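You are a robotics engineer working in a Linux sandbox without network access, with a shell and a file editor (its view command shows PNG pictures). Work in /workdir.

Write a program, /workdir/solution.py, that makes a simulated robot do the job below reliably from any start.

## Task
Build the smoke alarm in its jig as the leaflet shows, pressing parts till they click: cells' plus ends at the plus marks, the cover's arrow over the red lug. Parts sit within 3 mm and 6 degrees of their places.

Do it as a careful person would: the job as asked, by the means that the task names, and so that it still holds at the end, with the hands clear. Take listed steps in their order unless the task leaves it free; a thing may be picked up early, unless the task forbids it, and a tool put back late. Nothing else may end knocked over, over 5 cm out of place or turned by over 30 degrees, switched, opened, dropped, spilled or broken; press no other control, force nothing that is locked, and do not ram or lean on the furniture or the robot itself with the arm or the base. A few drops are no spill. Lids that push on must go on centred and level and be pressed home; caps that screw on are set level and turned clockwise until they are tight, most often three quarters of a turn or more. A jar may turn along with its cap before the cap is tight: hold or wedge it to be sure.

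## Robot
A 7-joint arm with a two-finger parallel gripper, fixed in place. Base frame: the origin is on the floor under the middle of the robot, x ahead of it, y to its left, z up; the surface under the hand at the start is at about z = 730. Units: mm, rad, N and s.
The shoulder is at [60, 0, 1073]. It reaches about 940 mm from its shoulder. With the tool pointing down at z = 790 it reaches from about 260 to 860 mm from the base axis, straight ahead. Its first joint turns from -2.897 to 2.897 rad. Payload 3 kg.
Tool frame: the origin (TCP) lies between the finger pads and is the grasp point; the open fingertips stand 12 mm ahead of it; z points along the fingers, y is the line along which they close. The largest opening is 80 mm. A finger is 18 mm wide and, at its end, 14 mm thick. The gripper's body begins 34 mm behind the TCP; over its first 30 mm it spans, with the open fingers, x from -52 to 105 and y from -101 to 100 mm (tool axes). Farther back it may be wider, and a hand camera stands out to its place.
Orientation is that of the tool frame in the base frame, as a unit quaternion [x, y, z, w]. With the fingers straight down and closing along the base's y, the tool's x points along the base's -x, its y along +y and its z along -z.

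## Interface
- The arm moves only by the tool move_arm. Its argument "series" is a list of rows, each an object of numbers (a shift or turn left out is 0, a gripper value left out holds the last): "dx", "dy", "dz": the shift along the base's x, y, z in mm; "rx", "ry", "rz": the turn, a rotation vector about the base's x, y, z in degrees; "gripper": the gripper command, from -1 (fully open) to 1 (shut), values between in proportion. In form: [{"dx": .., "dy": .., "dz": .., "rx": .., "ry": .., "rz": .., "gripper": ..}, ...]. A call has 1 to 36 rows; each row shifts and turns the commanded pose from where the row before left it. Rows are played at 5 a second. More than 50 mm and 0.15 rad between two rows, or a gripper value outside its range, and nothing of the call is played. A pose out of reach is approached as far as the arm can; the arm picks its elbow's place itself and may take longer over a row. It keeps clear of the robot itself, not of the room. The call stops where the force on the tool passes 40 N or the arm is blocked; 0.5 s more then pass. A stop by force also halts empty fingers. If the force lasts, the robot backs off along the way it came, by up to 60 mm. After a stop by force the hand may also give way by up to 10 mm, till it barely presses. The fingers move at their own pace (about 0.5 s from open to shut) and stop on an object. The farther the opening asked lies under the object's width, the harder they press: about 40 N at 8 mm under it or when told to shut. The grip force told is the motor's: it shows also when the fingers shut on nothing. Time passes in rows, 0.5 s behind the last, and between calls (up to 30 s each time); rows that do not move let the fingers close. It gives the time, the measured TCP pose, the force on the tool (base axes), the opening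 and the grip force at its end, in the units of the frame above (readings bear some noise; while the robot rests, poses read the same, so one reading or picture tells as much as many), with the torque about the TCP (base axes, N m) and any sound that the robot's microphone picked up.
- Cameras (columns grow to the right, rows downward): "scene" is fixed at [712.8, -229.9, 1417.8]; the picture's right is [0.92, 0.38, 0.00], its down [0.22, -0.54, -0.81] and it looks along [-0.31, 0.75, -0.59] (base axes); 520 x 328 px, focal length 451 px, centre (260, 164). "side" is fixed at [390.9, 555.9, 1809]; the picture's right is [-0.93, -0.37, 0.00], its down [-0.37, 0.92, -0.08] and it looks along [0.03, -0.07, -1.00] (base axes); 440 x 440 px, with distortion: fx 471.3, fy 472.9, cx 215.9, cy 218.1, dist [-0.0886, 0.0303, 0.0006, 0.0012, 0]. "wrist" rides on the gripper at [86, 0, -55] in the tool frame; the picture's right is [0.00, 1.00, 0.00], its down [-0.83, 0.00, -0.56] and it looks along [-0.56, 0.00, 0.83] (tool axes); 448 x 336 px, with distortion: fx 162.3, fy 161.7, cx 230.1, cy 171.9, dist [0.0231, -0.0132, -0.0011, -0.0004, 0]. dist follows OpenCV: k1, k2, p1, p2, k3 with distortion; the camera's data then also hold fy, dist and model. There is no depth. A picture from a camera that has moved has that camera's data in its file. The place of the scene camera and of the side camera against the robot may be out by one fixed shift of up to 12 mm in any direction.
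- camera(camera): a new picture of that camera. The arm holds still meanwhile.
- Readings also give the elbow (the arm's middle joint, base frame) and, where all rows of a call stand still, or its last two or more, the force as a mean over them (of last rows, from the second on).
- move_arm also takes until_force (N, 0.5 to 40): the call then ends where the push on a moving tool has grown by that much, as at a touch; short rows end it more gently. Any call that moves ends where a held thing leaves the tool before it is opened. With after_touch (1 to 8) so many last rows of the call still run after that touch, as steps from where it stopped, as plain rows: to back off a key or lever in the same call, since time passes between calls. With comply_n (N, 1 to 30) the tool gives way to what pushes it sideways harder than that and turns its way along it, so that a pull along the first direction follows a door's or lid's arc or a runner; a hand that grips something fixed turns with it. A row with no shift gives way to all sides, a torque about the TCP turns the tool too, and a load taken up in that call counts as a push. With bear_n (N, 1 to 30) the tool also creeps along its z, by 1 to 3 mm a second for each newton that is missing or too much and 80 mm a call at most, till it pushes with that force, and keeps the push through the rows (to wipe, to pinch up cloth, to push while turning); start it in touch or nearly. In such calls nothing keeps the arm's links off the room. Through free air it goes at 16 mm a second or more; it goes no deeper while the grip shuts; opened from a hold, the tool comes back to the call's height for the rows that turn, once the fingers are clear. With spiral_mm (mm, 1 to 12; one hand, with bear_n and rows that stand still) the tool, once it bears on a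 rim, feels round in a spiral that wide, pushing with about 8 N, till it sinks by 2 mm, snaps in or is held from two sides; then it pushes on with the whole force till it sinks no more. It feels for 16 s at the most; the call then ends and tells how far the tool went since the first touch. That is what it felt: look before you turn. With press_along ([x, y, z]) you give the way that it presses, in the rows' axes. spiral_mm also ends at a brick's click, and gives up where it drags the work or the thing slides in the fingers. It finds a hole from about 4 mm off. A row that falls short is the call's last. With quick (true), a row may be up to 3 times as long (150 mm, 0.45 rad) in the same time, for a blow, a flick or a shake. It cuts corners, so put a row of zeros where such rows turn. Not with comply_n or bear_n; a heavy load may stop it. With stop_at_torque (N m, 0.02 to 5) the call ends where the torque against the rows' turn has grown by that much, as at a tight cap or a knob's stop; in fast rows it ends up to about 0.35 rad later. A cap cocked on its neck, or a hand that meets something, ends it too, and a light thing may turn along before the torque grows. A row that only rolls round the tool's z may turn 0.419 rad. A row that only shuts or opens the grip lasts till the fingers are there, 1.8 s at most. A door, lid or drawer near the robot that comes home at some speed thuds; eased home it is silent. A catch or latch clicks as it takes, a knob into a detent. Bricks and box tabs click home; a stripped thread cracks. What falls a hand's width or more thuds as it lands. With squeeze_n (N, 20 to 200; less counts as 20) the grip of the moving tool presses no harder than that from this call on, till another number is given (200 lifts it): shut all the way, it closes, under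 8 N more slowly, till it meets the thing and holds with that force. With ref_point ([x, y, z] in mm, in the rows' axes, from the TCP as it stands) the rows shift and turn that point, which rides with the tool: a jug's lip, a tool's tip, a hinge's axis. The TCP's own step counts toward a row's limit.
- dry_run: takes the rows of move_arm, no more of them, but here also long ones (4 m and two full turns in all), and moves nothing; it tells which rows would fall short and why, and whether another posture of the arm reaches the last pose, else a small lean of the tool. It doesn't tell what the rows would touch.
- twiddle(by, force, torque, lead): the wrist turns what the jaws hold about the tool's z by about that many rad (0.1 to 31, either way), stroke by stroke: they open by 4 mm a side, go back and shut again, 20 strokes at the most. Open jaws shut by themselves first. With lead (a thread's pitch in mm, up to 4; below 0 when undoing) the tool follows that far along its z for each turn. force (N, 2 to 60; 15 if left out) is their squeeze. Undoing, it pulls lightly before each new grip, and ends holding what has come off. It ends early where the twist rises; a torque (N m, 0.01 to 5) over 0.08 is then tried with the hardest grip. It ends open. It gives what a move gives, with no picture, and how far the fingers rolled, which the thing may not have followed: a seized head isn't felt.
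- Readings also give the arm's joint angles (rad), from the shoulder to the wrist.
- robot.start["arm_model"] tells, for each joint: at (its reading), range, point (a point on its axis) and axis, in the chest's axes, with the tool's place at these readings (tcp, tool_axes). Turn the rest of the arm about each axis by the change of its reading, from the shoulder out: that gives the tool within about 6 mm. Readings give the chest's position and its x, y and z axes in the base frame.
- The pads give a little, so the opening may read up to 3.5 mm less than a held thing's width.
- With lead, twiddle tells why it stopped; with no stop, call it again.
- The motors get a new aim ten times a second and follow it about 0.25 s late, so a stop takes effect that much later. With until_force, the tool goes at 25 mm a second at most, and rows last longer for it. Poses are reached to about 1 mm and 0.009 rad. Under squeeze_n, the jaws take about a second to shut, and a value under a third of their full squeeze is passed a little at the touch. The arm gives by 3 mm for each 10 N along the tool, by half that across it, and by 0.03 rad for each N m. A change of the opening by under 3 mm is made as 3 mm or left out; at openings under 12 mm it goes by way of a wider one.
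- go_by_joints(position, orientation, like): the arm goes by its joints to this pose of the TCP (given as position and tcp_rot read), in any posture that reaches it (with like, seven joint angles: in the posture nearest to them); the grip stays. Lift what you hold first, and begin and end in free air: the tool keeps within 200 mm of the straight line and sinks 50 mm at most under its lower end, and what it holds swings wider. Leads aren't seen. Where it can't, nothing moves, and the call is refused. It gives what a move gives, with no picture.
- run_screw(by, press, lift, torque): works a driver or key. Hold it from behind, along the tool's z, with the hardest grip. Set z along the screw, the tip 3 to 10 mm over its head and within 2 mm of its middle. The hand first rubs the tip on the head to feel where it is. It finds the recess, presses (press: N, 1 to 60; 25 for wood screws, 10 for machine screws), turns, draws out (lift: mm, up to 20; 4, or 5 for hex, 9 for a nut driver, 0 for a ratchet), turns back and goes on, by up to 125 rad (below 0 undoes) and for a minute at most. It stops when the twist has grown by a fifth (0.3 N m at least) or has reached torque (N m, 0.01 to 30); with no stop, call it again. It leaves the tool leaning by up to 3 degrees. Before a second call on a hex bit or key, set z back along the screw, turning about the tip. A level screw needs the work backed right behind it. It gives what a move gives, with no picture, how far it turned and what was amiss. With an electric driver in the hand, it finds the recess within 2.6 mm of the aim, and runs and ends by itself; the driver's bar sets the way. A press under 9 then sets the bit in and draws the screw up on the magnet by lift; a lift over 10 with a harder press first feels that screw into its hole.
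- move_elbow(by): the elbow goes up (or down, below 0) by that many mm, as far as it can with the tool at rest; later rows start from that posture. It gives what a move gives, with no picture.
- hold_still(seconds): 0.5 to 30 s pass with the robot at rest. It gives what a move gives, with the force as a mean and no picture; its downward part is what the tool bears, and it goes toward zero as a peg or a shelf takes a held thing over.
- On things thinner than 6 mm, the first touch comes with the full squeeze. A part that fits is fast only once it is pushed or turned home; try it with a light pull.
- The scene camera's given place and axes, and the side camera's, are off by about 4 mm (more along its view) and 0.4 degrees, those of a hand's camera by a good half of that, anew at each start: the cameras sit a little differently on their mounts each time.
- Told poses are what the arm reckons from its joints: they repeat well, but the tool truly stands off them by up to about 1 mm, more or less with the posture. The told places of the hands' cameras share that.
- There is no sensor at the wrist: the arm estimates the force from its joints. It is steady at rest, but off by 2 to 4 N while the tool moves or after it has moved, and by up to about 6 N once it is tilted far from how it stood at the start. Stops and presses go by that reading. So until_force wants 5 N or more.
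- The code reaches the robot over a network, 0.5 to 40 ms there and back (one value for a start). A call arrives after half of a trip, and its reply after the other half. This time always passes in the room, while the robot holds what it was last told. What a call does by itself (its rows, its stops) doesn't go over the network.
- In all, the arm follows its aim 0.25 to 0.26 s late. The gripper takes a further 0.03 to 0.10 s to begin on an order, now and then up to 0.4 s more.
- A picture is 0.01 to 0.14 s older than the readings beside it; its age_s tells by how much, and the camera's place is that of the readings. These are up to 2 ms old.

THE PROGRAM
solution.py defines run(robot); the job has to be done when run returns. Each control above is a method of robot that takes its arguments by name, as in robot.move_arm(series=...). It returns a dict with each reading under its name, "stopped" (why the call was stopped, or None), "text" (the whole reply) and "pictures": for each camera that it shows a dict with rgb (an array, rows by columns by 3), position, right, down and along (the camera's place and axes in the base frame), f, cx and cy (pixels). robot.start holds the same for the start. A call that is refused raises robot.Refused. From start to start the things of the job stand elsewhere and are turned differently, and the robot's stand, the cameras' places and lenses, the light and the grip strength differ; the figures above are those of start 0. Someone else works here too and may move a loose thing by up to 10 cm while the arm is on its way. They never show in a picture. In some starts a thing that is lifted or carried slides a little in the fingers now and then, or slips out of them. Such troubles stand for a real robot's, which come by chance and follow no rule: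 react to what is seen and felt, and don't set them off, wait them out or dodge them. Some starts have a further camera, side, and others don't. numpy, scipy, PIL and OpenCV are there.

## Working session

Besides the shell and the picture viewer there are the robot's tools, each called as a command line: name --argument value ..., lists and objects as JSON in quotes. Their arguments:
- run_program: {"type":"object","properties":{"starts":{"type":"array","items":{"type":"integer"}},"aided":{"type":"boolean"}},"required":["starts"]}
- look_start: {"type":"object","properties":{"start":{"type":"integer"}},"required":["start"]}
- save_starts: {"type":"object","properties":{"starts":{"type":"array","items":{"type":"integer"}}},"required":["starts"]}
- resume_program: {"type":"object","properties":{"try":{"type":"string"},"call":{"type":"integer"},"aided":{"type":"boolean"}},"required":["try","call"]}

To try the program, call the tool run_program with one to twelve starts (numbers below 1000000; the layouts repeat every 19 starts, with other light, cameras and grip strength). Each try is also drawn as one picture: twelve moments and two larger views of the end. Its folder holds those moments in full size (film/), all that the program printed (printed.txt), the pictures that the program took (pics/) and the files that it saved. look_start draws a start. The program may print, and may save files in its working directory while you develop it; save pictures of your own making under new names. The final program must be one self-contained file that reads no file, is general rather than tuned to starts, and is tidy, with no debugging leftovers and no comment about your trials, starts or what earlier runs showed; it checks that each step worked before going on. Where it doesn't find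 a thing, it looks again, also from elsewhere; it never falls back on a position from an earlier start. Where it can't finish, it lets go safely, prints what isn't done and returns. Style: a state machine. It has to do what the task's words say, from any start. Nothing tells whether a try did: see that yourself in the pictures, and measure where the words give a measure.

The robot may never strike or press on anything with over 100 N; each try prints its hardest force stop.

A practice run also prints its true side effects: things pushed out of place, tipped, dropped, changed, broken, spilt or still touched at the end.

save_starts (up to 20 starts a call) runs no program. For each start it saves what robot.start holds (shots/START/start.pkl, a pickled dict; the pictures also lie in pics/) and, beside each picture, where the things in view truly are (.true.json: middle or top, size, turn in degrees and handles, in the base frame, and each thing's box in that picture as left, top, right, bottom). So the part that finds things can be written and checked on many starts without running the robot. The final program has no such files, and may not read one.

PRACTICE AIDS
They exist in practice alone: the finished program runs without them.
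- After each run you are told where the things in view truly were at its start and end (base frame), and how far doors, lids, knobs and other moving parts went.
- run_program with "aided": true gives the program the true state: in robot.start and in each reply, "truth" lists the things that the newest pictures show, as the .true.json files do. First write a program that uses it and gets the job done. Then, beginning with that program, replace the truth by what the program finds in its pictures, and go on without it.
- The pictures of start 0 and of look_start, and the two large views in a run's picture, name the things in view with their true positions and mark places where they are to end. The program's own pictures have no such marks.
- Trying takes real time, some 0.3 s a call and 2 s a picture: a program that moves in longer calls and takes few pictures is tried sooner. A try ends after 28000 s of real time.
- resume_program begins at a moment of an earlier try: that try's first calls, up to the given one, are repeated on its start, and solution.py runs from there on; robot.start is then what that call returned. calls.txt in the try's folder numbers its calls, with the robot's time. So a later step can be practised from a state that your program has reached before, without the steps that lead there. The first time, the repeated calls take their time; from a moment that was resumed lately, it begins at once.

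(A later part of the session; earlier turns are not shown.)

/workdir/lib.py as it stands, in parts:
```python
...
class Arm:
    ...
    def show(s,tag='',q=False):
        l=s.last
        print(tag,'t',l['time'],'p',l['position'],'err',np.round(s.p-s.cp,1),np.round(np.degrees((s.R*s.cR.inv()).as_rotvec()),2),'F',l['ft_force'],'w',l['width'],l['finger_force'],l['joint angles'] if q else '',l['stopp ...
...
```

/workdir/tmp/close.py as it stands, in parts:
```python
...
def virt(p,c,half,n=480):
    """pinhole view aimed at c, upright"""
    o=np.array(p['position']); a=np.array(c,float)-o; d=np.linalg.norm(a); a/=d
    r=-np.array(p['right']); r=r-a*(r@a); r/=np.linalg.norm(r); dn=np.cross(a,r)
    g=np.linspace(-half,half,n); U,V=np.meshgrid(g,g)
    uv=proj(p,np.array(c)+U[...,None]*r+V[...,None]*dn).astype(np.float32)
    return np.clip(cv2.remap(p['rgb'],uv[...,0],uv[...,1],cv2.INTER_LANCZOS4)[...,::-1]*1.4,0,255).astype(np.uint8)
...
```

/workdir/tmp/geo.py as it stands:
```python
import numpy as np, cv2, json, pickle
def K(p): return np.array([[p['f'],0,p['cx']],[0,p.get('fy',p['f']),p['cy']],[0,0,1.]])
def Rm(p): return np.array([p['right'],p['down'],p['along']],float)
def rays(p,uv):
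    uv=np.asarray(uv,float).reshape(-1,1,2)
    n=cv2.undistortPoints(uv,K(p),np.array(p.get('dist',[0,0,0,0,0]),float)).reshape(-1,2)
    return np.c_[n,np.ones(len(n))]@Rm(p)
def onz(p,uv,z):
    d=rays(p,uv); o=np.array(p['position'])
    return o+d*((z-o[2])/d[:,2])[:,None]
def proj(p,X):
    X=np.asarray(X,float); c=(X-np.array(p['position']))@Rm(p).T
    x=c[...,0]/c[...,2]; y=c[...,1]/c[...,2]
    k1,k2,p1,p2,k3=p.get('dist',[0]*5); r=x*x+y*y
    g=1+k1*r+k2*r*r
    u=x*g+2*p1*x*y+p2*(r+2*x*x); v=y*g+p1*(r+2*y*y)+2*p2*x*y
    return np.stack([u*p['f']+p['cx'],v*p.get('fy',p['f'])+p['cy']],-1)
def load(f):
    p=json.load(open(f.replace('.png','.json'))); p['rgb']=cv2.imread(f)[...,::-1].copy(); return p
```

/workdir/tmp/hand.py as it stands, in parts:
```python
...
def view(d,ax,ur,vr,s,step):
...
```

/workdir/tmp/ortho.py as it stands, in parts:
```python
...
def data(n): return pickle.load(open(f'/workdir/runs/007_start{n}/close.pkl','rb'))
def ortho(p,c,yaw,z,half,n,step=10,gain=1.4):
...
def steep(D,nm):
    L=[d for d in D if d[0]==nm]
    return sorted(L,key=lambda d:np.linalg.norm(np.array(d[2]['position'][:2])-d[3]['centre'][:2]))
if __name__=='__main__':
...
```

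View /workdir/tmp/a.png

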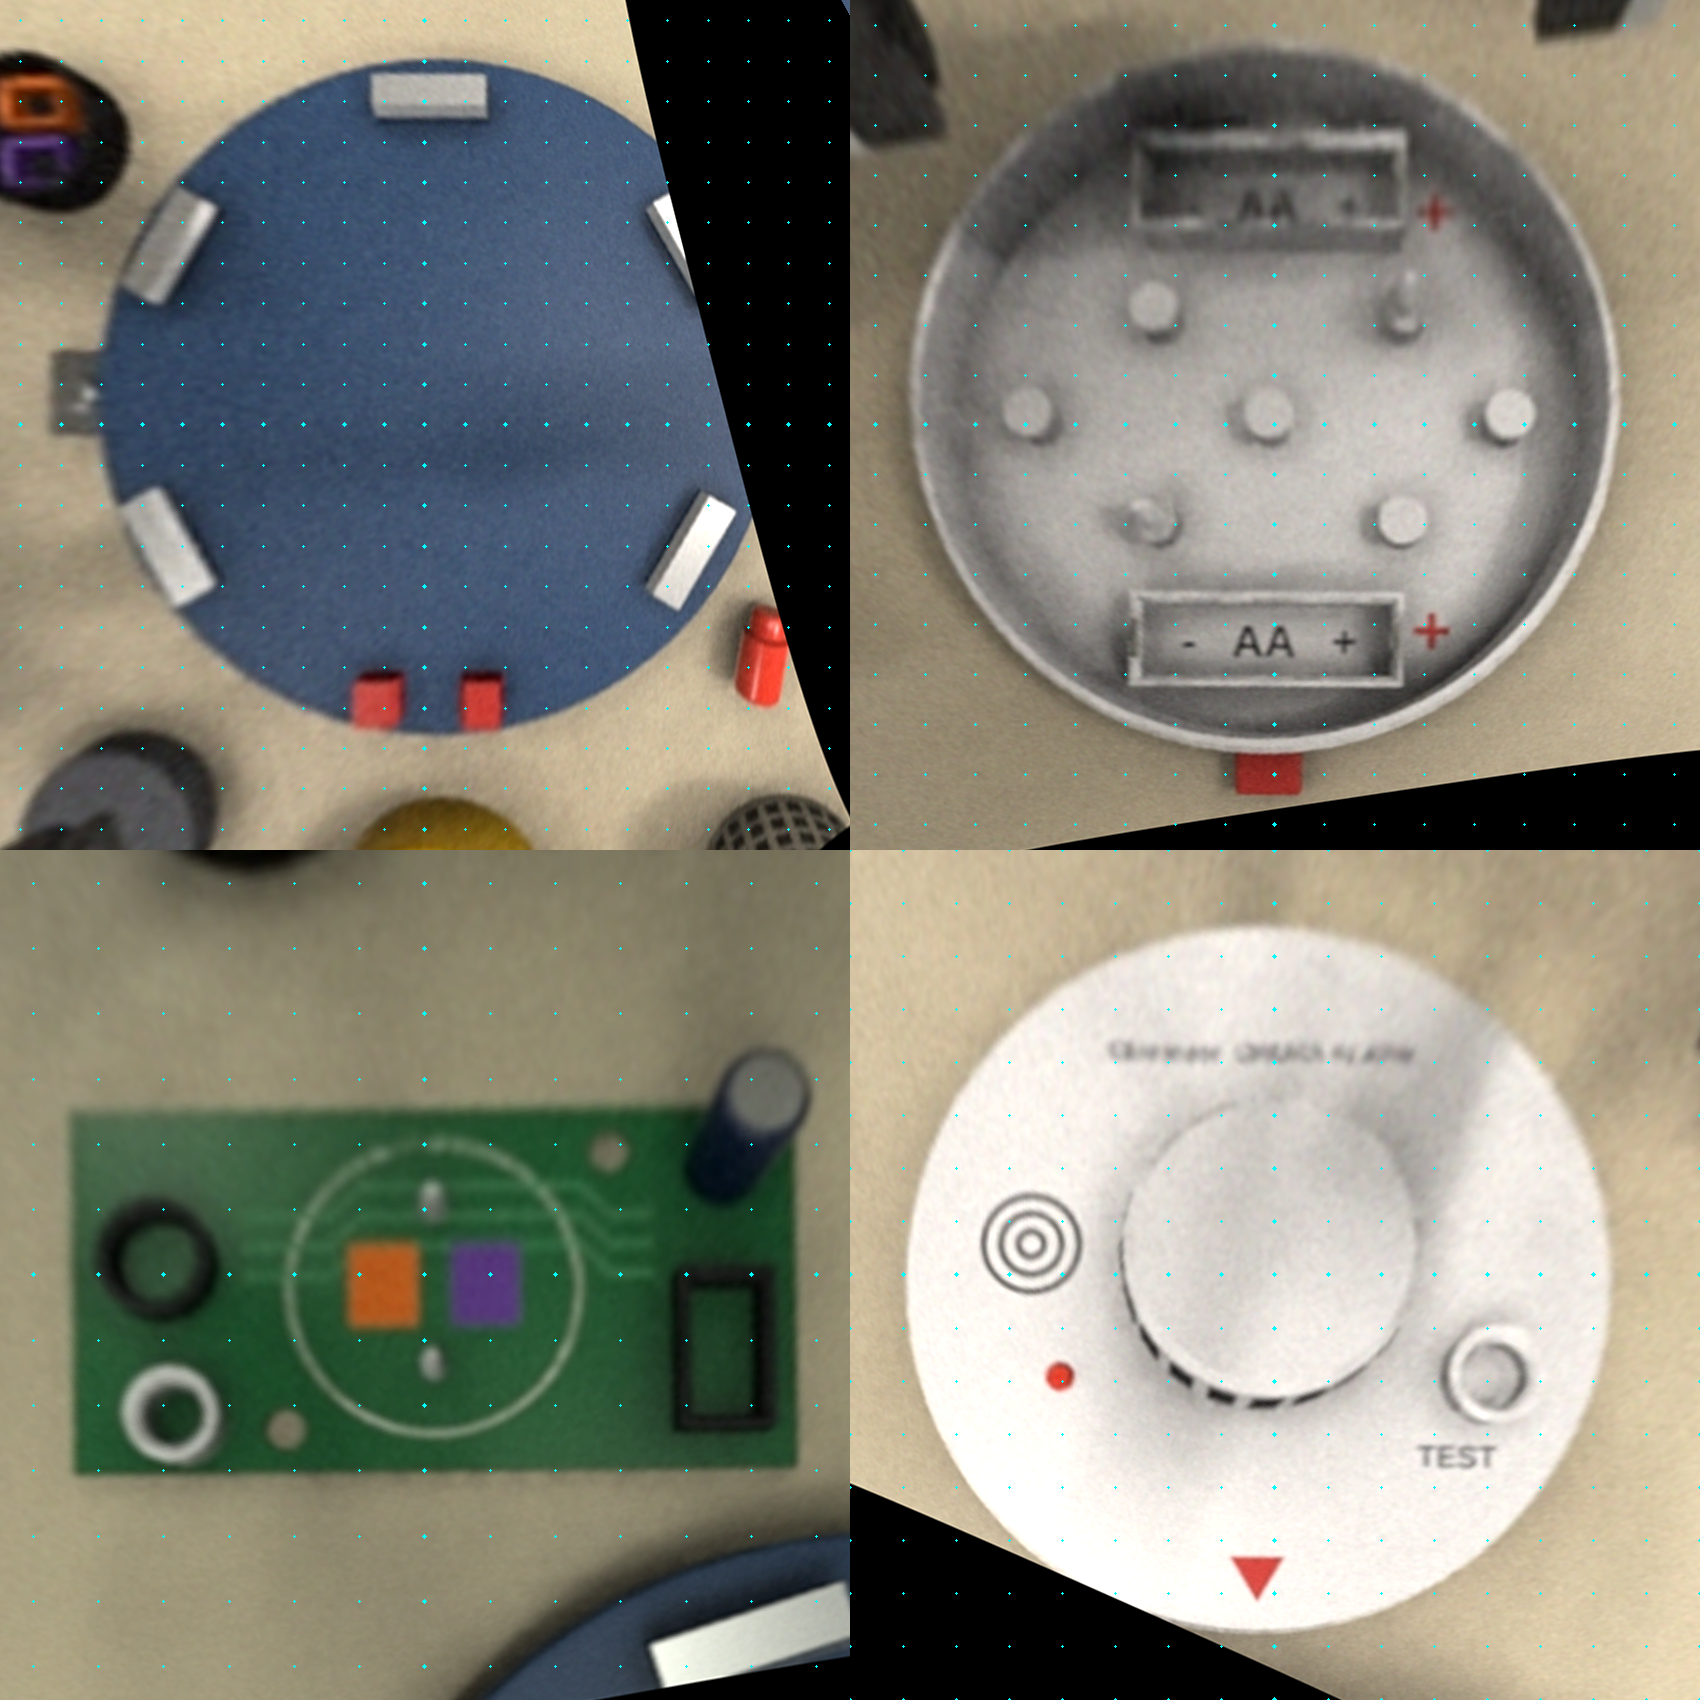

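```bash
cd /workdir; cat > tmp/t1.py <<'E'
from ortho import *
import close
D=data(0); D6=data(6)
rows=[]
for DD,nm in((D,'orange emitter'),(D,'blue radio module'),(D,'red light pipe'),(D,'teal test button'),(D,'brass horn'),(D6,'yellow dust cap'),(D6,'strips')):
    L=[d for d in DD if d[0]==nm][:6]
    r=[close.virt(d[2],d[3]['centre'],max(d[3]['size'])*0.62+3,230) for d in L]; r+=[np.zeros_like(r[0])]*(6-len(r)); rows.append(np.hstack(r))
cv2.imwrite('/workdir/tmp/a.png',np.vstack(rows))
import glob,collections
C=collections.defaultdict(list)
for n in range(19):
    p=load(f'/workdir/shots/{n}/pics/000_wrist.png'); th=json.load(open(f'/workdir/shots/{n}/pics/000_wrist.true.json'))['things']
    im=cv2.GaussianBlur(p['rgb'].astype(np.float32),(0,0),0.7)
    tab=[]
    for t in th:
        for a in np.arange(0,6.28,0.5):
            uv=proj(p,np.array([t['centre'][0]+(max(t['size'])/2+20)*np.cos(a),t['centre'][1]+(max(t['size'])/2+20)*np.sin(a),730]))
            if 0<uv[0]<447 and 0<uv[1]<225: tab.append(im[int(uv[1]),int(uv[0])])
    tb=np.median(tab,0); C['table'].append(tb)
    for t in th:
        uv=proj(p,np.array([*t['centre'][:2],t['foot_top_z'][1]-2]))
        if 0<uv[0]<447 and 0<uv[1]<225: C[t['name']].append(im[int(uv[1]+.5),int(uv[0]+.5)]/tb)
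print(np.array(C['table']).round().astype(int).tolist())
for k,v in C.items(): print(k,len(v),np.median(v,0).round(2),np.std(v,0).round(2))
E
cd tmp; python3 t1.py
```

```text
[[160, 148, 124], [121, 116, 101], [132, 117, 95], [137, 138, 123], [135, 131, 110], [137, 125, 104], [118, 113, 91], [135, 130, 111], [142, 140, 124], [113, 106, 86], [141, 126, 103], [148, 145, 128], [142, 136, 119], [149, 142, 121], [130, 113, 94], [105, 98, 85], [138, 131, 115], [133, 129, 110], [136, 128, 130]]
table 19 [136.39 128.55 110.02] [12.68 13.21 14.17]
alarm shell 15 [1.08 1.14 1.31] [0.05 0.06 0.1 ]
green circuit board 17 [0.39 0.59 0.48] [0.18 0.1  0.15]
insect screen 13 [0.37 0.37 0.38] [0.07 0.07 0.07]
black sensor chamber 16 [0.37 0.23 0.28] [0.08 0.05 0.12]
orange emitter 17 [1.11 0.69 0.5 ] [0.06 0.1  0.15]
purple receiver 15 [0.58 0.44 0.95] [0.14 0.17 0.12]
brass horn 16 [0.7  0.58 0.23] [0.25 0.22 0.2 ]
blue radio module 18 [0.36 0.56 1.07] [0.09 0.08 0.15]
red light pipe 16 [1.05 0.55 0.55] [0.09 0.18 0.19]
grey chamber lid 14 [0.46 0.5  0.61] [0.03 0.02 0.03]
alarm cover 10 [1.26 1.34 1.56] [0.04 0.04 0.06]
teal test button 15 [0.48 0.83 0.88] [0.09 0.04 0.04]
yellow dust cap 12 [1.26 1.1  0.44] [0.07 0.06 0.07]
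purple cell 24 [0.48 0.47 0.79] [0.15 0.16 0.11]
blue plug 4 [0.45 0.62 1.08] [0.16 0.12 0.07]
```

View /workdir/tmp/a.png

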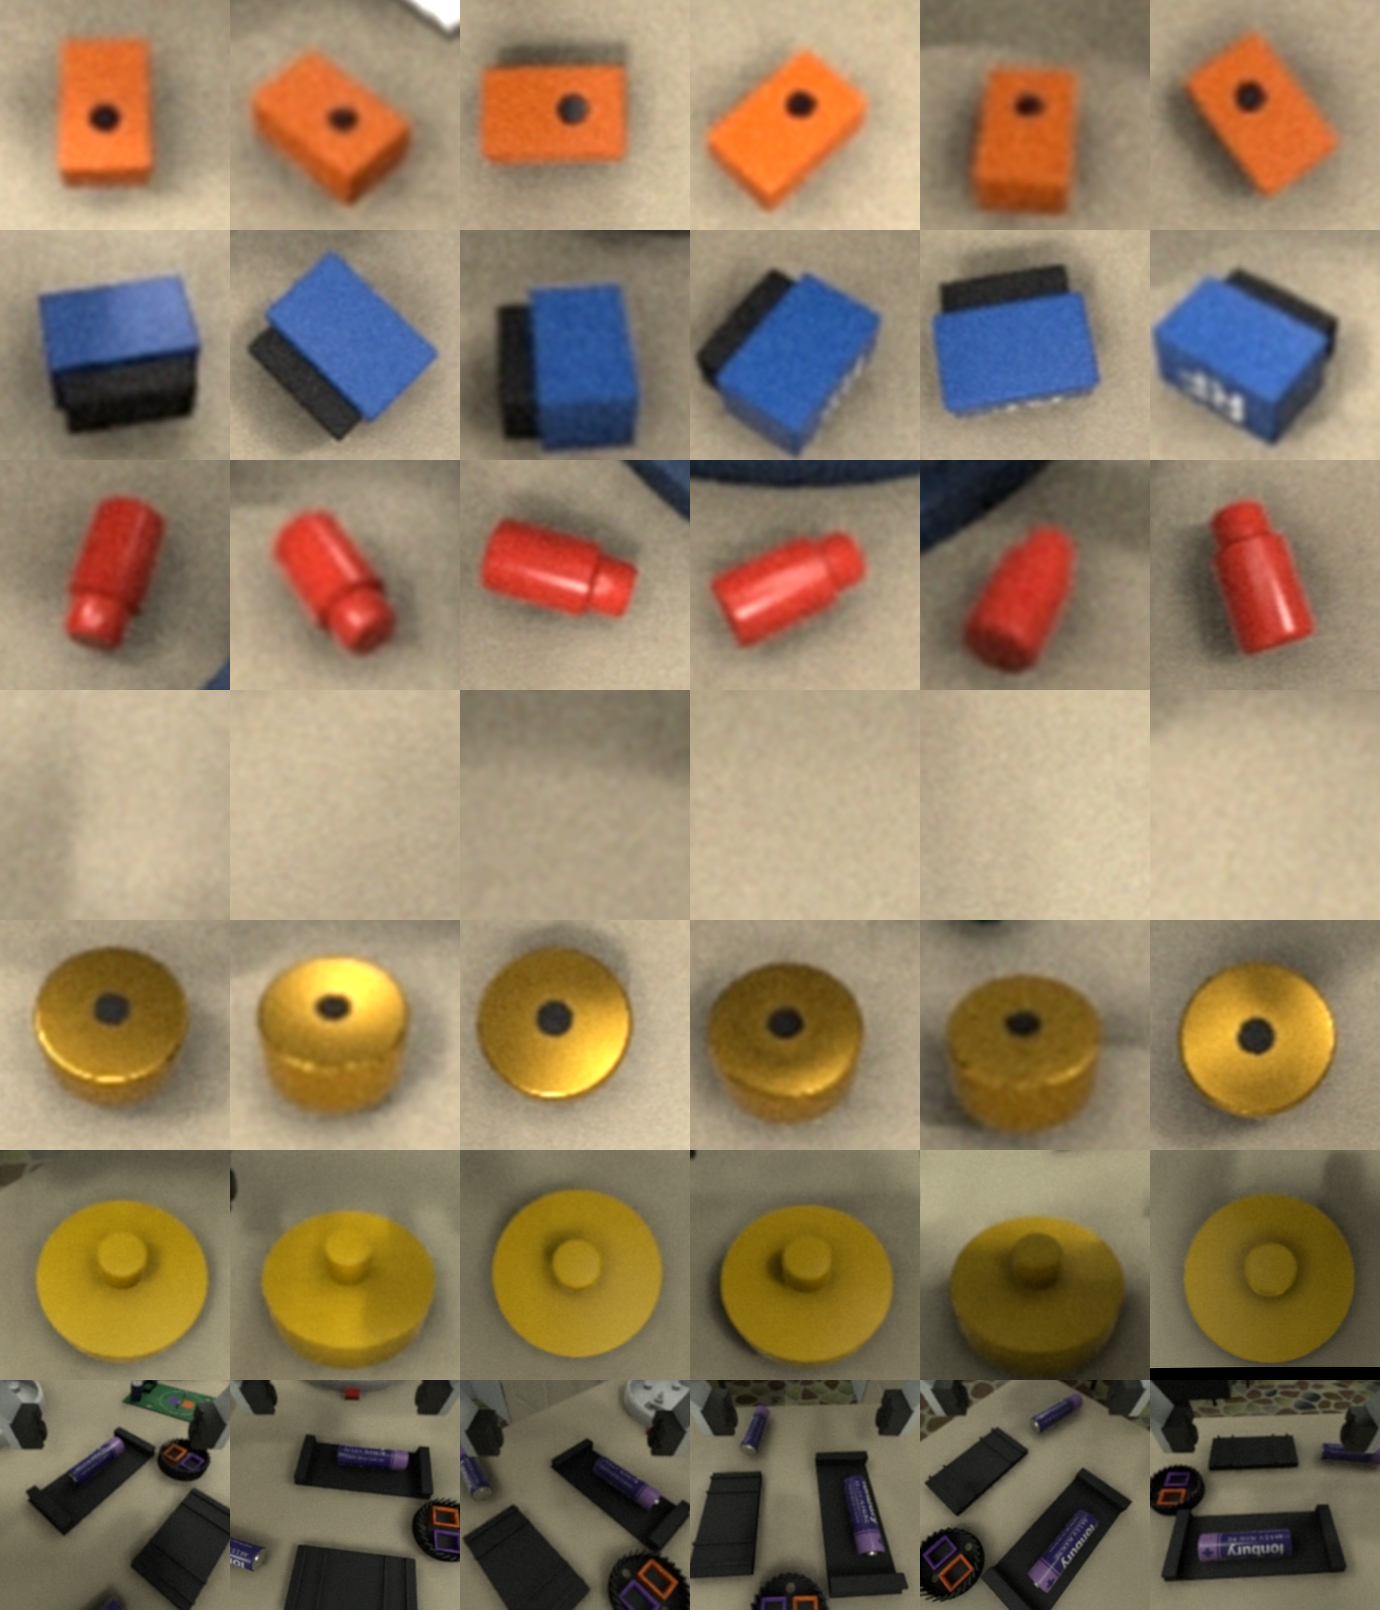

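```bash
mkdir -p /workdir/src; cd /workdir
cat > src/a_base.py <<'E'
import math
from dataclasses import dataclass, field

import cv2
import numpy as np
from scipy import ndimage
from scipy.spatial.transform import Rotation


# ---------------------------------------------------------------- frames

def frame(x=0.0, y=0.0, z=0.0, yaw=0.0, pitch=0.0, roll=0.0):
    """A 4x4 pose; the angles are in degrees, about z, then the new y, then the new x."""
    a, b, c = math.radians(yaw), math.radians(pitch), math.radians(roll)
    ca, sa, cb, sb, cc, sc = math.cos(a), math.sin(a), math.cos(b), math.sin(b), math.cos(c), math.sin(c)
    return np.array([[ca * cb, ca * sb * sc - sa * cc, ca * sb * cc + sa * sc, x],
                     [sa * cb, sa * sb * sc + ca * cc, sa * sb * cc - ca * sc, y],
                     [-sb, cb * sc, cb * cc, z],
                     [0.0, 0.0, 0.0, 1.0]])


def inverse(pose):
    out = np.eye(4)
    out[:3, :3] = pose[:3, :3].T
    out[:3, 3] = -pose[:3, :3].T @ pose[:3, 3]
    return out


def apply(pose, points):
    return np.asarray(points, float) @ pose[:3, :3].T + pose[:3, 3]


def shifted(pose, x=0.0, y=0.0, z=0.0):
    """The pose moved along the outer frame's axes."""
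    return frame(x, y, z) @ pose


def nudged(pose, twist, about):
    """The pose moved by twist[:3] and turned by the rotation vector twist[3:] about a point."""
    turn = cv2.Rodrigues(np.asarray(twist[3:], float))[0]
    out = np.eye(4)
    out[:3, :3] = turn @ pose[:3, :3]
    out[:3, 3] = turn @ (pose[:3, 3] - about) + about + twist[:3]
    return out


def turn_between(start, end):
    """Rotation vector that takes the axes of one pose to those of another."""
    return Rotation.from_matrix(end[:3, :3] @ start[:3, :3].T).as_rotvec()


def norm(vector):
    return float(np.linalg.norm(vector))


def heading(vector):
    return math.degrees(math.atan2(vector[1], vector[0]))


def wrap(degrees):
    return (degrees + 180.0) % 360.0 - 180.0

E
cat > src/b_model.py <<'E'

# ---------------------------------------------------------------- solid models

# Colours as multiples of the table's colour.
COLOURS = {
    "table": (1.0, 1.0, 1.0), "white": (1.12, 1.18, 1.36), "black": (0.15, 0.16, 0.18),
    "grey": (0.42, 0.46, 0.56), "mesh": (0.36, 0.38, 0.40), "navy": (0.30, 0.45, 0.80),
    "green": (0.20, 0.58, 0.36), "orange": (1.25, 0.60, 0.25), "purple": (0.52, 0.32, 0.95),
    "blue": (0.25, 0.50, 1.15), "red": (1.15, 0.28, 0.30), "teal": (0.25, 0.80, 0.85),
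    "yellow": (1.25, 1.05, 0.20), "brass": (0.80, 0.58, 0.12), "indigo": (0.27, 0.24, 0.62),
    "lilac": (0.70, 0.52, 1.00),
}


@dataclass
class Solid:
    """An upright prism with a round or a square outline, hollow if it has a bore."""
    round: bool
    half: tuple
    z: tuple
    colour: str
    at: tuple = (0.0, 0.0)
    bore: tuple = None
    yaw: float = 0.0
    traced: bool = True


def disc(radius, z, colour, at=(0.0, 0.0), bore=None, traced=True):
    return Solid(True, (radius, radius), z, colour, at, bore and (bore, bore), 0.0, traced)


def block(half, z, colour, at=(0.0, 0.0), bore=None, yaw=0.0, traced=True):
    return Solid(False, half, z, colour, at, bore, yaw, traced)


def slab_span(start, step, low, high):
    step = np.where(np.abs(step) < 1e-9, 1e-9, step)
    a, b = (low - start) / step, (high - start) / step
    return np.minimum(a, b), np.maximum(a, b)


def outline_span(is_round, half, start, step):
    """Where flat rays enter and leave an outline."""
    if not is_round:
        (a0, a1), (b0, b1) = (slab_span(start[k], step[:, k], -half[k], half[k]) for k in (0, 1))
        return np.maximum(a0, b0), np.minimum(a1, b1)
    a = (step ** 2).sum(1) + 1e-12
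    b = step @ start
    square = b * b - a * (start @ start - half[0] ** 2)
    root = np.sqrt(np.maximum(square, 0.0))
    return np.where(square > 0, (-b - root) / a, np.inf), np.where(square > 0, (-b + root) / a, -np.inf)


def cast(solids, eye, rays):
    """For each ray from the eye: how far it goes and which solid it meets (-1: none)."""
    reach = np.full(len(rays), np.inf)
    met = np.full(len(rays), -1)
    for index, solid in enumerate(solids):
        axes = frame(yaw=solid.yaw)[:2, :2]
        start, step = (eye[:2] - solid.at) @ axes, rays[:, :2] @ axes
        z0, z1 = slab_span(eye[2], rays[:, 2], *solid.z)
        t0, t1 = outline_span(solid.round, solid.half, start, step)
        t0, t1 = np.maximum(t0, z0), np.minimum(t1, z1)
        if solid.bore:
            b0, b1 = outline_span(solid.round, solid.bore, start, step)
            t0 = np.where((b0 <= t0) & (t0 < b1), b1, t0)
        nearer = (t0 <= t1) & (t0 > 0) & (t0 < reach)
        reach[nearer], met[nearer] = t0[nearer], index
    return reach, met


def unit_outline(is_round, half, pitch):
    """Points along an outline, in units of its half sizes, and its directions there."""
    if is_round:
        count = int(np.clip(2 * math.pi * half[0] / pitch, 12, 120))
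        angle = (np.arange(count) + 0.5) * 2 * math.pi / count
        return np.c_[np.cos(angle), np.sin(angle)], np.c_[-np.sin(angle), np.cos(angle)]
    points, along = [], []
    for axis in (0, 1):
        span = max(0.2, 1 - 1.3 / half[axis])
        for t in np.linspace(-span, span, int(np.clip(2 * half[axis] / pitch, 2, 30))):
            for side in (-1.0, 1.0):
                points.append((side, t) if axis else (t, side))
                along.append((0.0, 1.0) if axis else (1.0, 0.0))
    return np.array(points), np.array(along)


def edge_marks(solids, eye, pitch):
    """Places on the solids' edges and silhouettes, as rows of
    (solid, on the bore?, u, v, w in units of the solid, direction of the edge)."""
    rows = []
    for index, solid in enumerate(solids):
        if not solid.traced:
            continue
        height = solid.z[1] - solid.z[0]
        for inner, half in enumerate((solid.half, solid.bore) if solid.bore else (solid.half,)):
            points, along = unit_outline(solid.round, half, pitch)
            ones = np.ones(len(points))
            for level in (1.0, 0.0) if height > 0.5 else (1.0,):
                rows.append(np.c_[index * ones, inner * ones, points, level * ones, along, 0 * ones])
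        if height < 4:
            continue
        corners = [(-1, -1), (-1, 1), (1, -1), (1, 1)]
        if solid.round:
            offset = eye[:2] - solid.at
            if norm(offset) <= solid.half[0]:
                continue
            middle, spread = math.atan2(offset[1], offset[0]), math.acos(solid.half[0] / norm(offset))
            corners = [(math.cos(middle + s), math.sin(middle + s)) for s in (-spread, spread)]
        levels = np.linspace(1.3 / height, 1 - 1.3 / height, max(2, int(height / pitch)))
        rows.append(np.array([(index, 0, u, v, w, 0, 0, 1) for u, v in corners for w in levels], float))
    return np.vstack(rows)


def mark_places(solids, marks):
    """Positions and directions of edge marks in the model's frame."""
    table = np.array([(*s.half, *(s.bore or s.half), *s.at, *s.z, math.radians(s.yaw)) for s in solids])
    row = table[marks[:, 0].astype(int)]
    flat = marks[:, 2:4] * np.where(marks[:, 1:2] > 0, row[:, 2:4], row[:, 0:2])
    cos, sin = np.cos(row[:, 8]), np.sin(row[:, 8])
    points = np.c_[row[:, 4] + cos * flat[:, 0] - sin * flat[:, 1], row[:, 5] + sin * flat[:, 0] + cos * flat[:, 1],
                   row[:, 6] + marks[:, 4] * (row[:, 7] - row[:, 6])]
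    return points, np.c_[cos * marks[:, 5] - sin * marks[:, 6], sin * marks[:, 5] + cos * marks[:, 6], marks[:, 7]]

E
cat > src/c_view.py <<'E'

# ---------------------------------------------------------------- pictures

CAMERA_MOUNT = np.array([[0.0, -0.8271, -0.5621, 85.6], [1.0, 0.0, 0.0, 0.0],
                         [0.0, -0.5621, 0.8271, -53.9], [0.0, 0.0, 0.0, 1.0]])


def hand_solids(width):
    """What the hand hides from its own camera, in the tool's frame."""
    solids = [block((24, 110), (-120, -32.5), "white")]
    for side in (-1, 1):
        solids.append(block((10.3, 8.5), (-9.5, 13.3), "black", (0, side * (width / 2 + 7.2))))
        solids.append(block((11.5, 8), (-17, -9.5), "white", (0, side * (width / 2 + 13))))
        solids.append(block((12.5, 9.5), (-34, -17), "white", (0, side * (width / 2 + 19))))
    return solids


def table_colour(rgb, tint):
    """The commonest bright colour whose tint lies near the given one."""
    pixels = cv2.blur(rgb.astype(np.float32), (5, 5))[::4, ::4].reshape(-1, 3)
    pixels = pixels[(pixels.min(1) > 40) & (pixels.max(1) < 245)]
    tints = np.log(pixels[:, [0, 2]] / pixels[:, 1:2])
    centre, near = np.log(tint), pixels
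    for radius in (0.07, 0.05, 0.035, 0.035):
        close = np.linalg.norm(tints - centre, axis=1) < radius
        if close.sum() > 30:
            centre, near = np.median(tints[close], axis=0), pixels[close]
    return np.percentile(near[:, 1], 60) * np.array([math.exp(centre[0]), 1.0, math.exp(centre[1])])


class View:
    """A wrist picture with its lens and pose; colours are multiples of the table's."""

    def __init__(self, picture, width, mount):
        self.focal = np.array([picture["f"], picture.get("fy", picture["f"])], float)
        self.centre = np.array([picture["cx"], picture["cy"]], float)
        self.dist = np.array(picture.get("dist", np.zeros(5)), float)
        told = np.eye(4)
        told[:3, :3] = Rotation.from_matrix(np.array([picture[k] for k in ("right", "down", "along")]).T).as_matrix()
        told[:3, 3] = picture["position"]
        self.tool = told @ inverse(CAMERA_MOUNT)
        self.mount = mount
        self.hand = hand_solids(width)
        rgb = np.asarray(picture["rgb"])
        body = rgb[-25:, 100:-100].reshape(-1, 3).mean(0)
        colour = table_colour(rgb[:235], np.array([1.045 * body[0], 0.895 * body[2]]) / body[1])
        self.image = (rgb / colour).astype(np.float32)
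        self.burnt = (rgb.max(2) >= 253).astype(np.float32)

    @property
    def pose(self):
        return self.tool @ self.mount

    @property
    def eye(self):
        return self.pose[:3, 3]

    def project(self, points):
        local = apply(inverse(self.pose), points)
        depth = np.maximum(local[..., 2], 1e-3)
        x, y = np.clip(local[..., 0] / depth, -1.7, 1.7), np.clip(local[..., 1] / depth, -1.4, 1.4)
        k1, k2, p1, p2, k3 = self.dist
        r = x * x + y * y
        gain = 1 + r * (k1 + r * (k2 + r * k3))
        bent = np.stack([x * gain + 2 * p1 * x * y + p2 * (r + 2 * x * x),
                         y * gain + p1 * (r + 2 * y * y) + 2 * p2 * x * y], -1)
        return bent * self.focal + self.centre

    def rays(self, pixels):
        lens = np.array([[self.focal[0], 0, self.centre[0]], [0, self.focal[1], self.centre[1]], [0, 0, 1]])
        flat = cv2.undistortPoints(np.asarray(pixels, float).reshape(-1, 1, 2), lens, self.dist).reshape(-1, 2)
        rays = np.c_[flat, np.ones(len(flat))] @ self.pose[:3, :3].T
        return rays / np.linalg.norm(rays, axis=1, keepdims=True)

    def inside(self, pixels, margin=3):
        size = np.array(self.image.shape[1::-1])
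        return ((pixels > margin) & (pixels < size - 1 - margin)).all(-1)

    def sample(self, pixels, image=None):
        """Colours at a two-dimensional array of pixel places."""
        pixels = pixels.astype(np.float32)
        return cv2.remap(self.image if image is None else image, pixels[..., 0], pixels[..., 1],
                         cv2.INTER_CUBIC, borderMode=cv2.BORDER_REPLICATE)

    def cast(self, solids, pose, rays):
        back = inverse(pose)
        return cast(solids, apply(back, self.eye), rays @ back[:3, :3].T)


# ---------------------------------------------------------------- fitting models to pictures

def contrast_filter(inner, outer):
    """Weights over R, G, B that rise by 1 from the outer colour to the inner and are little moved by shadows."""
    step = np.array(COLOURS[inner]) - COLOURS[outer]
    light = step.mean()
    weights = step - light + 0.6 * math.copysign(max(abs(light) - 0.35, 0.0), light)
    if norm(weights) < 0.1:
        return None
    return weights / (weights @ step)


@dataclass
class Trace:
    """The edges of a model that one picture should show."""
    view: View
    marks: np.ndarray
    points: np.ndarray
    normals: np.ndarray
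    filters: np.ndarray
    found: np.ndarray = None
    strength: np.ndarray = None


def visible_edges(view, solids, pose, ground="table", others=(), pitch=1.5):
    """Edge marks that are in view and part two different colours, with their normals in the picture."""
    marks = edge_marks(solids, apply(inverse(pose), view.eye), pitch)
    points, along = mark_places(solids, marks)
    world = apply(pose, points)
    pixels = view.project(world)
    tangent = view.project(apply(pose, points + 0.2 * along)) - pixels
    normals = tangent[:, ::-1] * (1, -1) / (np.linalg.norm(tangent, axis=1, keepdims=True) + 1e-9)
    offsets = np.array([-1.6, -0.15, 0.15, 1.6])
    rays = view.rays(pixels[:, None] + offsets[:, None] * normals[:, None])
    reach, met = view.cast(solids, pose, rays)
    names = list(COLOURS)
    colour = np.array([names.index(s.colour) for s in solids] + [names.index(ground)])[met]
    own = reach.copy()
    for other, place in others:
        distance, met = view.cast(other, place, rays)
        nearer = distance < reach
        reach[nearer] = distance[nearer]
        colour[nearer] = np.array([names.index(s.colour) for s in other])[met[nearer]]
    hand = np.isfinite(view.cast(view.hand, view.tool, rays)[0]).reshape(-1, 4).any(1)
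    colour, reach, own = colour.reshape(-1, 4), reach.reshape(-1, 4), own.reshape(-1, 4)
    distance = np.linalg.norm(world - view.eye, axis=1)
    keep = view.inside(pixels) & ~hand & (reach[:, 1:3].min(1) > distance - 0.8)
    keep &= own[:, 1:3].min(1) < distance + 6
    keep &= (colour[:, 0] == colour[:, 1]) & (colour[:, 2] == colour[:, 3]) & (colour[:, 1] != colour[:, 2])
    filters = np.zeros((len(marks), 3))
    for a, b in set(zip(colour[keep, 1], colour[keep, 2])):
        weights = contrast_filter(names[b], names[a])
        if weights is not None:
            filters[(colour[:, 1] == a) & (colour[:, 2] == b)] = weights
    keep &= filters.any(1)
    return Trace(view, marks[keep], points[keep], normals[keep], filters[keep])


def search_edges(trace, pose, span):
    """Looks across each expected edge, up to span pixels either way, for the colour step that belongs there."""
    pixels = trace.view.project(apply(pose, trace.points))
    across = np.arange(-span - 2.0, span + 2.01, 0.5)
    line = pixels[:, None] + across[:, None] * trace.normals[:, None]
    side = trace.normals[:, None, ::-1] * (1, -1)
    colours = sum(trace.view.sample(line + k * side) for k in (-1, 0, 1)) / 3
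    profile = np.einsum("nkc,nc->nk", colours, trace.filters)
    slope = ndimage.gaussian_filter1d(profile, 1.5, axis=1, order=1, mode="nearest")
    middle = slope[:, 1:-1]
    peaks = (middle >= slope[:, :-2]) & (middle > slope[:, 2:]) & (np.abs(across[1:-1]) <= span)
    best = 1 + np.argmax(np.where(peaks, middle * np.exp(-0.5 * (across[1:-1] / span) ** 2), -1), axis=1)
    rows = np.arange(len(best))
    before, top, after = slope[rows, best - 1], slope[rows, best], slope[rows, best + 1]
    offset = across[best] + 0.25 * (before - after) / np.minimum(before - 2 * top + after, -1e-9)
    trace.found = pixels + np.clip(offset, -span, span)[:, None] * trace.normals
    trace.strength = np.where(peaks[rows, best - 1], np.clip(top * 7, 0, 1), 0.0)


def misfit(trace, pose):
    return ((trace.view.project(apply(pose, trace.points)) - trace.found) * trace.normals).sum(1)

E
cat > build.py <<'E'
import glob,sys
src=''.join(open(f).read() for f in sorted(glob.glob('/workdir/src/*.py')))
open('/workdir/core.py','w').write(src)
if len(sys.argv)>1: open('/workdir/solution.py','w').write(src)
E
cat > tmp/ba.py <<'E'
import sys; sys.path.insert(0,'/workdir'); sys.path.insert(0,'/workdir/tmp')
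from core import *
import pickle
from scipy.optimize import least_squares
from ortho import data
def polar(r,a): return (r*math.cos(math.radians(a)),r*math.sin(math.radians(a)))
G={
'jig':(dict(r=83,gr=74.5,gw=3.5,gl=13,gh=15,rx=12,rw=4.5,ry=76,rl=5,rh=15),lambda g:[disc(g['r'],(0,10),'navy')]+[block((g['gw'],g['gl']),(10,g['gh']),'white',polar(g['gr'],a),yaw=a) for a in(30,90,150,210,330)]+[block((g['rw'],g['rl']),(10,g['rh']),'red',(s*g['rx'],-g['ry'])) for s in(-1,1)]),
'alarm shell':(dict(r=70,h=16,lw=6.5,ly=80,lh=5),lambda g:[disc(g['r'],(0,g['h']),'white'),block((g['lw'],(g['ly']-68)/2),(0,g['lh']),'red',(0,-(g['ly']+68)/2))]),
'green circuit board':(dict(a=58,b=29,t=2.5,px=8,py=0,pw=5.5,pl=6.5,h1x=-23,h1y=-22,h2x=27,h2y=20,hr=3,kx=-42,ky=4,kr=9,kb=6.5,kh=7,wx=-39,wy=-19,wr=7.5,wb=5,wh=8,sx=44,sy=-10,sa=7.5,sb=12,sc=5.3,sd=10,sh=8,cx=45,cy=19,cr=6,ch=19),
  lambda g:[block((g['a'],g['b']),(0,g['t']),'green'),block((g['pw'],g['pl']),(g['t'],g['t']+.02),'orange',(-g['px'],g['py'])),block((g['pw'],g['pl']),(g['t'],g['t']+.02),'purple',(g['px'],g['py'])),
   disc(g['hr'],(g['t'],g['t']+.02),'table',(g['h1x'],g['h1y'])),disc(g['hr'],(g['t'],g['t']+.02),'table',(g['h2x'],g['h2y'])),disc(g['kr'],(g['t'],g['kh']),'black',(g['kx'],g['ky']),g['kb']),disc(g['wr'],(g['t'],g['wh']),'white',(g['wx'],g['wy']),g['wb']),
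   block((g['sa'],g['sb']),(g['t'],g['sh']),'black',(g['sx'],g['sy']),(g['sc'],g['sd'])),disc(g['cr'],(g['t'],g['ch']),'indigo',(g['cx'],g['cy']))]),
'alarm cover':(dict(r=73.5,h=30,dx=-40,dy=-21,dr=2.6),lambda g:[disc(g['r'],(0,g['h']),'white'),disc(g['dr'],(g['h'],g['h']+.02),'red',(g['dx'],g['dy']))]),
'black sensor chamber':(dict(r=19.5,h=10,x=7.7,a=6.2,b=8.2,c=4.6,d=6.6,sh=10,f=3),lambda g:[disc(g['r'],(0,g['h']),'black',bore=17),disc(18,(0,g['f']),'black',traced=False),block((g['a'],g['b']),(g['f'],g['sh']),'orange',(-g['x'],0),(g['c'],g['d'])),block((g['a'],g['b']),(g['f'],g['sh']),'purple',(g['x'],0),(g['c'],g['d']))]),
'insect screen':(dict(r=22,h=27),lambda g:[disc(g['r'],(0,g['h']),'mesh')]),
'grey chamber lid':(dict(r=22,h=12,z=6,q=19.5),lambda g:[disc(g['r'],(g['z'],g['h']),'grey'),disc(g['q'],(0,g['z']),'grey',traced=False)]),
'brass horn':(dict(r=12.5,h=16,z=6,q=6,d=2.6),lambda g:[disc(g['r'],(g['z'],g['h']),'brass'),disc(g['q'],(0,g['z']),'brass',traced=False),disc(g['d'],(g['h'],g['h']+.02),'black')]),
'teal test button':(dict(r=8.5,h=13,z=6,q=5),lambda g:[disc(g['r'],(g['z'],g['h']),'teal'),disc(g['q'],(0,g['z']),'teal')]),
'yellow dust cap':(dict(r=29.5,h=15),lambda g:[disc(g['r'],(0,g['h']),'yellow'),disc(7.5,(g['h'],28),'yellow')]),
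'orange emitter':(dict(a=9.5,b=6,h=8,l=3,lr=2),lambda g:[block((g['a'],g['b']),(0,g['h']),'orange'),disc(g['lr'],(g['h'],g['h']+.02),'black',(g['l'],0))]),
'purple receiver':(dict(a=9.5,b=6,h=8,l=3,lr=2),lambda g:[block((g['a'],g['b']),(0,g['h']),'purple'),disc(g['lr'],(g['h'],g['h']+.02),'black',(g['l'],0))]),
'blue radio module':(dict(a=6.5,b=11.5,h=20,z=6,c=4.5,d=9.5),lambda g:[block((g['a'],g['b']),(g['z']-10,g['h']-10),'blue'),block((g['c'],g['d']),(-10,g['z']-10),'black')]),
'red light pipe':(dict(r=6,h=22,z=6,q=4.5),lambda g:[disc(g['r'],(g['z']-11,g['h']-11),'red'),disc(g['q'],(-11,g['z']-11),'red')]),
'purple cell':(dict(r=7.1,l=24.5,b=15),lambda g:[disc(g['r'],(-g['l'],g['b']),'indigo'),disc(g['r'],(g['b'],g['l']),'lilac')]),
}
LY=('blue radio module','red light pipe','purple cell')
def place(nm,q): return frame(q[0],q[1],q[2],q[3],90 if nm in LY else 0)
def draw(tr,pose,half=None):
    px=tr.view.project(apply(pose,tr.points)); c=(px.max(0)+px.min(0))/2; h=(px.max(0)-px.min(0)).max()/2+5; s=300/2/h
    M=np.array([[s,0,150-s*c[0]],[0,s,150-s*c[1]]]); im=cv2.warpAffine(np.clip(tr.view.image[...,::-1]*150,0,255).astype(np.uint8),M,(300,300),flags=cv2.INTER_CUBIC)
    for p,f,st in zip(px,tr.found,tr.strength):
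        cv2.circle(im,tuple(np.round(M@[*p,1]).astype(int).tolist()),1,(0,255,0) if st>.2 and norm(p-f)<.6 else (0,0,255),-1)
    return im
def solve(n,names,free,mount=None,rounds=(6,3,2,1.5,1.5)):
    D=data(n); fixed=mount is not None; mount=CAMERA_MOUNT.copy() if mount is None else mount
    obj=[]
    for nm in names:
        L=[d for d in D if d[0]==nm and d[3]['centre']==[e for e in D if e[0]==nm][0][3]['centre']]
        t=L[0][3]; V=[View(d[2],d[7],mount) for d in L]
        q=np.array([*t['centre'][:2],t['centre'][2] if nm in LY else 730,t.get('yaw',-90 if n==6 else -45)],float)
        if nm=='alarm shell': q[:2]+=apply(frame(yaw=q[3]),[0,5,0])[:2]
        g=dict(G[nm][0])
        if t.get('tilt')==90 or nm in LY:
            sc=[]
            for dy in (0,90,180,270):
                P=place(nm,q+[0,0,0,dy]); s=[]
                for v in V:
                    tr=visible_edges(v,G[nm][1](g),P); search_edges(tr,P,3); s+=list(tr.strength*np.exp(-misfit(tr,P)**2/8))
                sc.append(np.mean(s))
            q[3]+=90*np.argmax(sc)
        obj.append(dict(nm=nm,V=V,q=q,g=g))
    m=np.zeros(6); m0=mount
    for it,span in enumerate(rounds):
        for o in obj:
            o['T']=[]
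            for v in o['V']:
                P=place(o['nm'],o['q']); tr=visible_edges(v,G[o['nm']][1](o['g']),P,pitch=2)
                if len(tr.points)>5: search_edges(tr,P,span); o['T'].append(tr)
            o['k']=list(o['g']) if free and it>0 else []
        def res(x):
            M=nudged(m0,np.r_[x[:3],x[3:6]/100],m0[:3,3]); i=6; R=[x[:6]*(1000 if fixed else .02),[x[2]*100]]
            for o in obj:
                q=x[i:i+4]; i+=4; g=dict(o['g']); g.update(zip(o['k'],x[i:i+len(o['k'])])); i+=len(o['k'])
                R.append([(g[k]-G[o['nm']][0][k])*.2 for k in o['k']]+[(q[3]-o['q'][3])*.05]); S=G[o['nm']][1](g); P=place(o['nm'],q)
                for tr in o['T']:
                    tr.view.mount=M; tr.points=mark_places(S,tr.marks)[0]; R.append(misfit(tr,P)*tr.strength)
            return np.concatenate(R)
        x=np.concatenate([m]+[np.r_[o['q'],[o['g'][k] for k in o['k']]] for o in obj])
        x=least_squares(res,x,loss='cauchy',f_scale=span/5,max_nfev=8).x; res(x); m=x[:6]; i=6
        for o in obj:
            o['q']=x[i:i+4]; i+=4; o['g'].update(zip(o['k'],x[i:i+len(o['k'])])); i+=len(o['k'])
    print('start',n,'mount',m.round(2))
    for o in obj:
        P=place(o['nm'],o['q']); e=np.concatenate([misfit(t,P)[t.strength>.2] for t in o['T']])
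        print(o['nm'],o['q'].round(2),'mad %.2f n %d'%(np.median(abs(e))*1.48,len(e)),' '.join('%s=%.2f'%kv for kv in o['g'].items()) if free else '')
    return nudged(m0,np.r_[m[:3],m[3:]/100],m0[:3,3]),obj
if __name__=='__main__':
    out={}; ims=[]
    for n in (6,0):
        M,obj=solve(n,['jig','yellow dust cap','purple receiver','grey chamber lid'],True)
        for nm in G:
            if (n,nm) in((0,'teal test button'),(0,'green circuit board'),(0,'insect screen')): continue
            _,o=solve(n,[nm],True,M); out[n,nm]=(o[0]['q'],o[0]['g']); ims.append(draw(o[0]['T'][min(2,len(o[0]['T'])-1)],place(nm,o[0]['q'])))
        out[n]=M
    pickle.dump(out,open('/workdir/tmp/ba.pkl','wb'))
    ims=ims[:15]; cv2.imwrite('/workdir/tmp/a.png',np.vstack([np.hstack(ims[i:i+5]) for i in(0,5,10)]))
E
python3 build.py; time python3 tmp/ba.py | grep -v 'mount \[ *-\?0\. '
```

```text
start 6 mount [-1.89  1.81  0.1   0.1   0.08  0.14]
jig [539.93  10.87 726.33 -89.94] mad 0.30 n 1840 r=87.89 gr=77.02 gw=3.31 gl=14.29 gh=16.24 rx=13.05 rw=5.04 ry=76.44 rl=5.76 rh=15.89
yellow dust cap [ 375.68 -329.01  727.81 -171.72] mad 0.34 n 586 r=29.47 h=14.82
purple receiver [ 355.79 -152.14  728.3   -97.36] mad 0.50 n 193 a=9.24 b=5.69 h=6.68 l=3.07 lr=1.81
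grey chamber lid [372.73 -20.71 227.19  65.38] mad 0.21 n 452 r=22.20 h=511.38 z=503.83 q=19.50
jig [539.9   10.85 729.71 -89.92] mad 0.41 n 1768 r=85.79 gr=75.55 gw=4.73 gl=14.08 gh=12.96 rx=13.00 rw=5.39 ry=76.35 rl=5.93 rh=12.16
alarm shell [594.42 279.06 727.3  -85.33] mad 0.48 n 782 r=68.93 h=14.69 lw=6.63 ly=79.58 lh=4.64
green circuit board [445.75 120.89 727.33  12.47] mad 0.33 n 2117 a=57.96 b=28.89 t=0.97 px=8.12 py=0.60 pw=5.52 pl=6.58 h1x=-24.15 h1y=-21.97 h2x=27.76 h2y=21.87 hr=2.80 kx=-43.11 ky=4.04 kr=8.85 kb=6.52 kh=5.13 wx=-40.11 wy=-20.43 wr=7.05 wb=5.23 wh=7.07 sx=44.76 sy=-10.95 sa=6.96 sb=12.30 sc=5.85 sd=10.65 sh=6.31 cx=46.08 cy=19.08 cr=6.19 ch=18.42
alarm cover [ 539.21 -231.93  724.09   32.95] mad 0.36 n 856 r=72.18 h=30.00 dx=-39.81 dy=-20.99 dr=2.71
black sensor chamber [398.27 199.67 727.17 178.56] mad 0.40 n 996 r=19.55 h=8.88 x=7.99 a=6.27 b=8.30 c=4.25 d=6.35 sh=7.10 f=5.58
insect screen [645.71 130.57 726.28 -17.99] mad 0.11 n 39 r=22.53 h=26.57
grey chamber lid [372.73 -20.71 725.82  63.71] mad 0.21 n 450 r=22.20 h=12.74 z=5.26 q=19.50
brass horn [342.48 122.45 726.14 -21.7 ] mad 0.55 n 332 r=12.11 h=16.98 z=5.02 q=6.00 d=2.78
teal test button [ 503.77 -103.95  726.59 -169.21] mad 0.26 n 160 r=8.10 h=12.14 z=6.26 q=5.12
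yellow dust cap [ 375.68 -329.02  727.83 -176.87] mad 0.34 n 587 r=29.48 h=14.79
orange emitter [433.48  20.48 727.86 290.45] mad 0.34 n 276 a=9.28 b=5.81 h=7.19 l=2.57 lr=1.80
purple receiver [ 355.85 -152.16  728.26   82.25] mad 0.41 n 280 a=9.26 b=5.72 h=6.68 l=2.58 lr=1.84
blue radio module [654.27 -53.66 733.44 193.22] mad 0.16 n 102 a=7.02 b=11.27 h=19.26 z=6.21 c=4.31 d=9.74
red light pipe [ 463.02  -89.87  733.05 -107.24] mad 0.44 n 118 r=5.13 h=21.71 z=5.67 q=4.03
purple cell [370.64 335.97 734.26  80.33] mad 0.40 n 198 r=6.33 l=24.33 b=14.99
start 0 mount [ 1.34 -1.66 -7.81 -0.18  0.2  -0.62]
jig [444.13 529.39 731.65 -44.89] mad 0.39 n 1806 r=87.80 gr=76.43 gw=3.76 gl=14.11 gh=16.07 rx=13.07 rw=5.02 ry=76.57 rl=5.42 rh=15.68
yellow dust cap [344.09 430.47 733.12 -68.61] mad 0.24 n 598 r=29.53 h=14.93
purple receiver [578.1  289.07 733.07 243.51] mad 0.28 n 287 a=9.24 b=5.73 h=6.72 l=2.43 lr=1.88
grey chamber lid [306.35 508.08 729.87 128.8 ] mad 0.22 n 445 r=22.24 h=13.89 z=6.25 q=19.50
jig [444.12 529.38 731.67 -44.88] mad 0.40 n 1903 r=87.78 gr=76.40 gw=3.77 gl=14.06 gh=16.10 rx=13.12 rw=5.04 ry=76.56 rl=5.46 rh=15.73
alarm shell [307.11 735.73 731.81 -50.12] mad 0.52 n 776 r=69.37 h=14.65 lw=6.56 ly=79.62 lh=5.30
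alarm cover [680.6  363.4  728.42  57.5 ] mad 0.46 n 835 r=72.64 h=30.00 dx=-40.14 dy=-21.19 dr=2.79
black sensor chamber [ 416.98  655.01  732.14 -131.64] mad 0.33 n 576 r=19.75 h=8.70 x=8.01 a=6.17 b=8.21 c=4.48 d=6.35 sh=7.00 f=5.15
grey chamber lid [306.34 508.08 730.93 127.62] mad 0.22 n 463 r=22.24 h=12.83 z=5.17 q=19.50
brass horn [457.22 309.18 731.14 162.62] mad 0.46 n 328 r=12.22 h=16.77 z=5.23 q=6.00 d=2.75
yellow dust cap [344.1  430.47 733.14 -56.59] mad 0.24 n 598 r=29.53 h=14.90
orange emitter [548.25 444.9  732.99  48.46] mad 0.26 n 302 a=9.27 b=5.89 h=7.09 l=2.53 lr=1.81
purple receiver [578.1  289.07 733.11 243.52] mad 0.30 n 287 a=9.25 b=5.73 h=6.68 l=2.43 lr=1.88
blue radio module [366.6  330.66 738.86 332.32] mad 0.36 n 373 a=6.24 b=11.29 h=19.48 z=5.41 c=4.58 d=9.78
red light pipe [ 457.23  420.76  738.31 -145.03] mad 0.29 n 107 r=5.13 h=22.07 z=5.85 q=3.54
purple cell [ 87.34 636.52 739.54 143.13] mad 0.45 n 205 r=6.63 l=24.24 b=14.98
real	0m21.138s
user	0m30.927s
sys	0m0.527s
```

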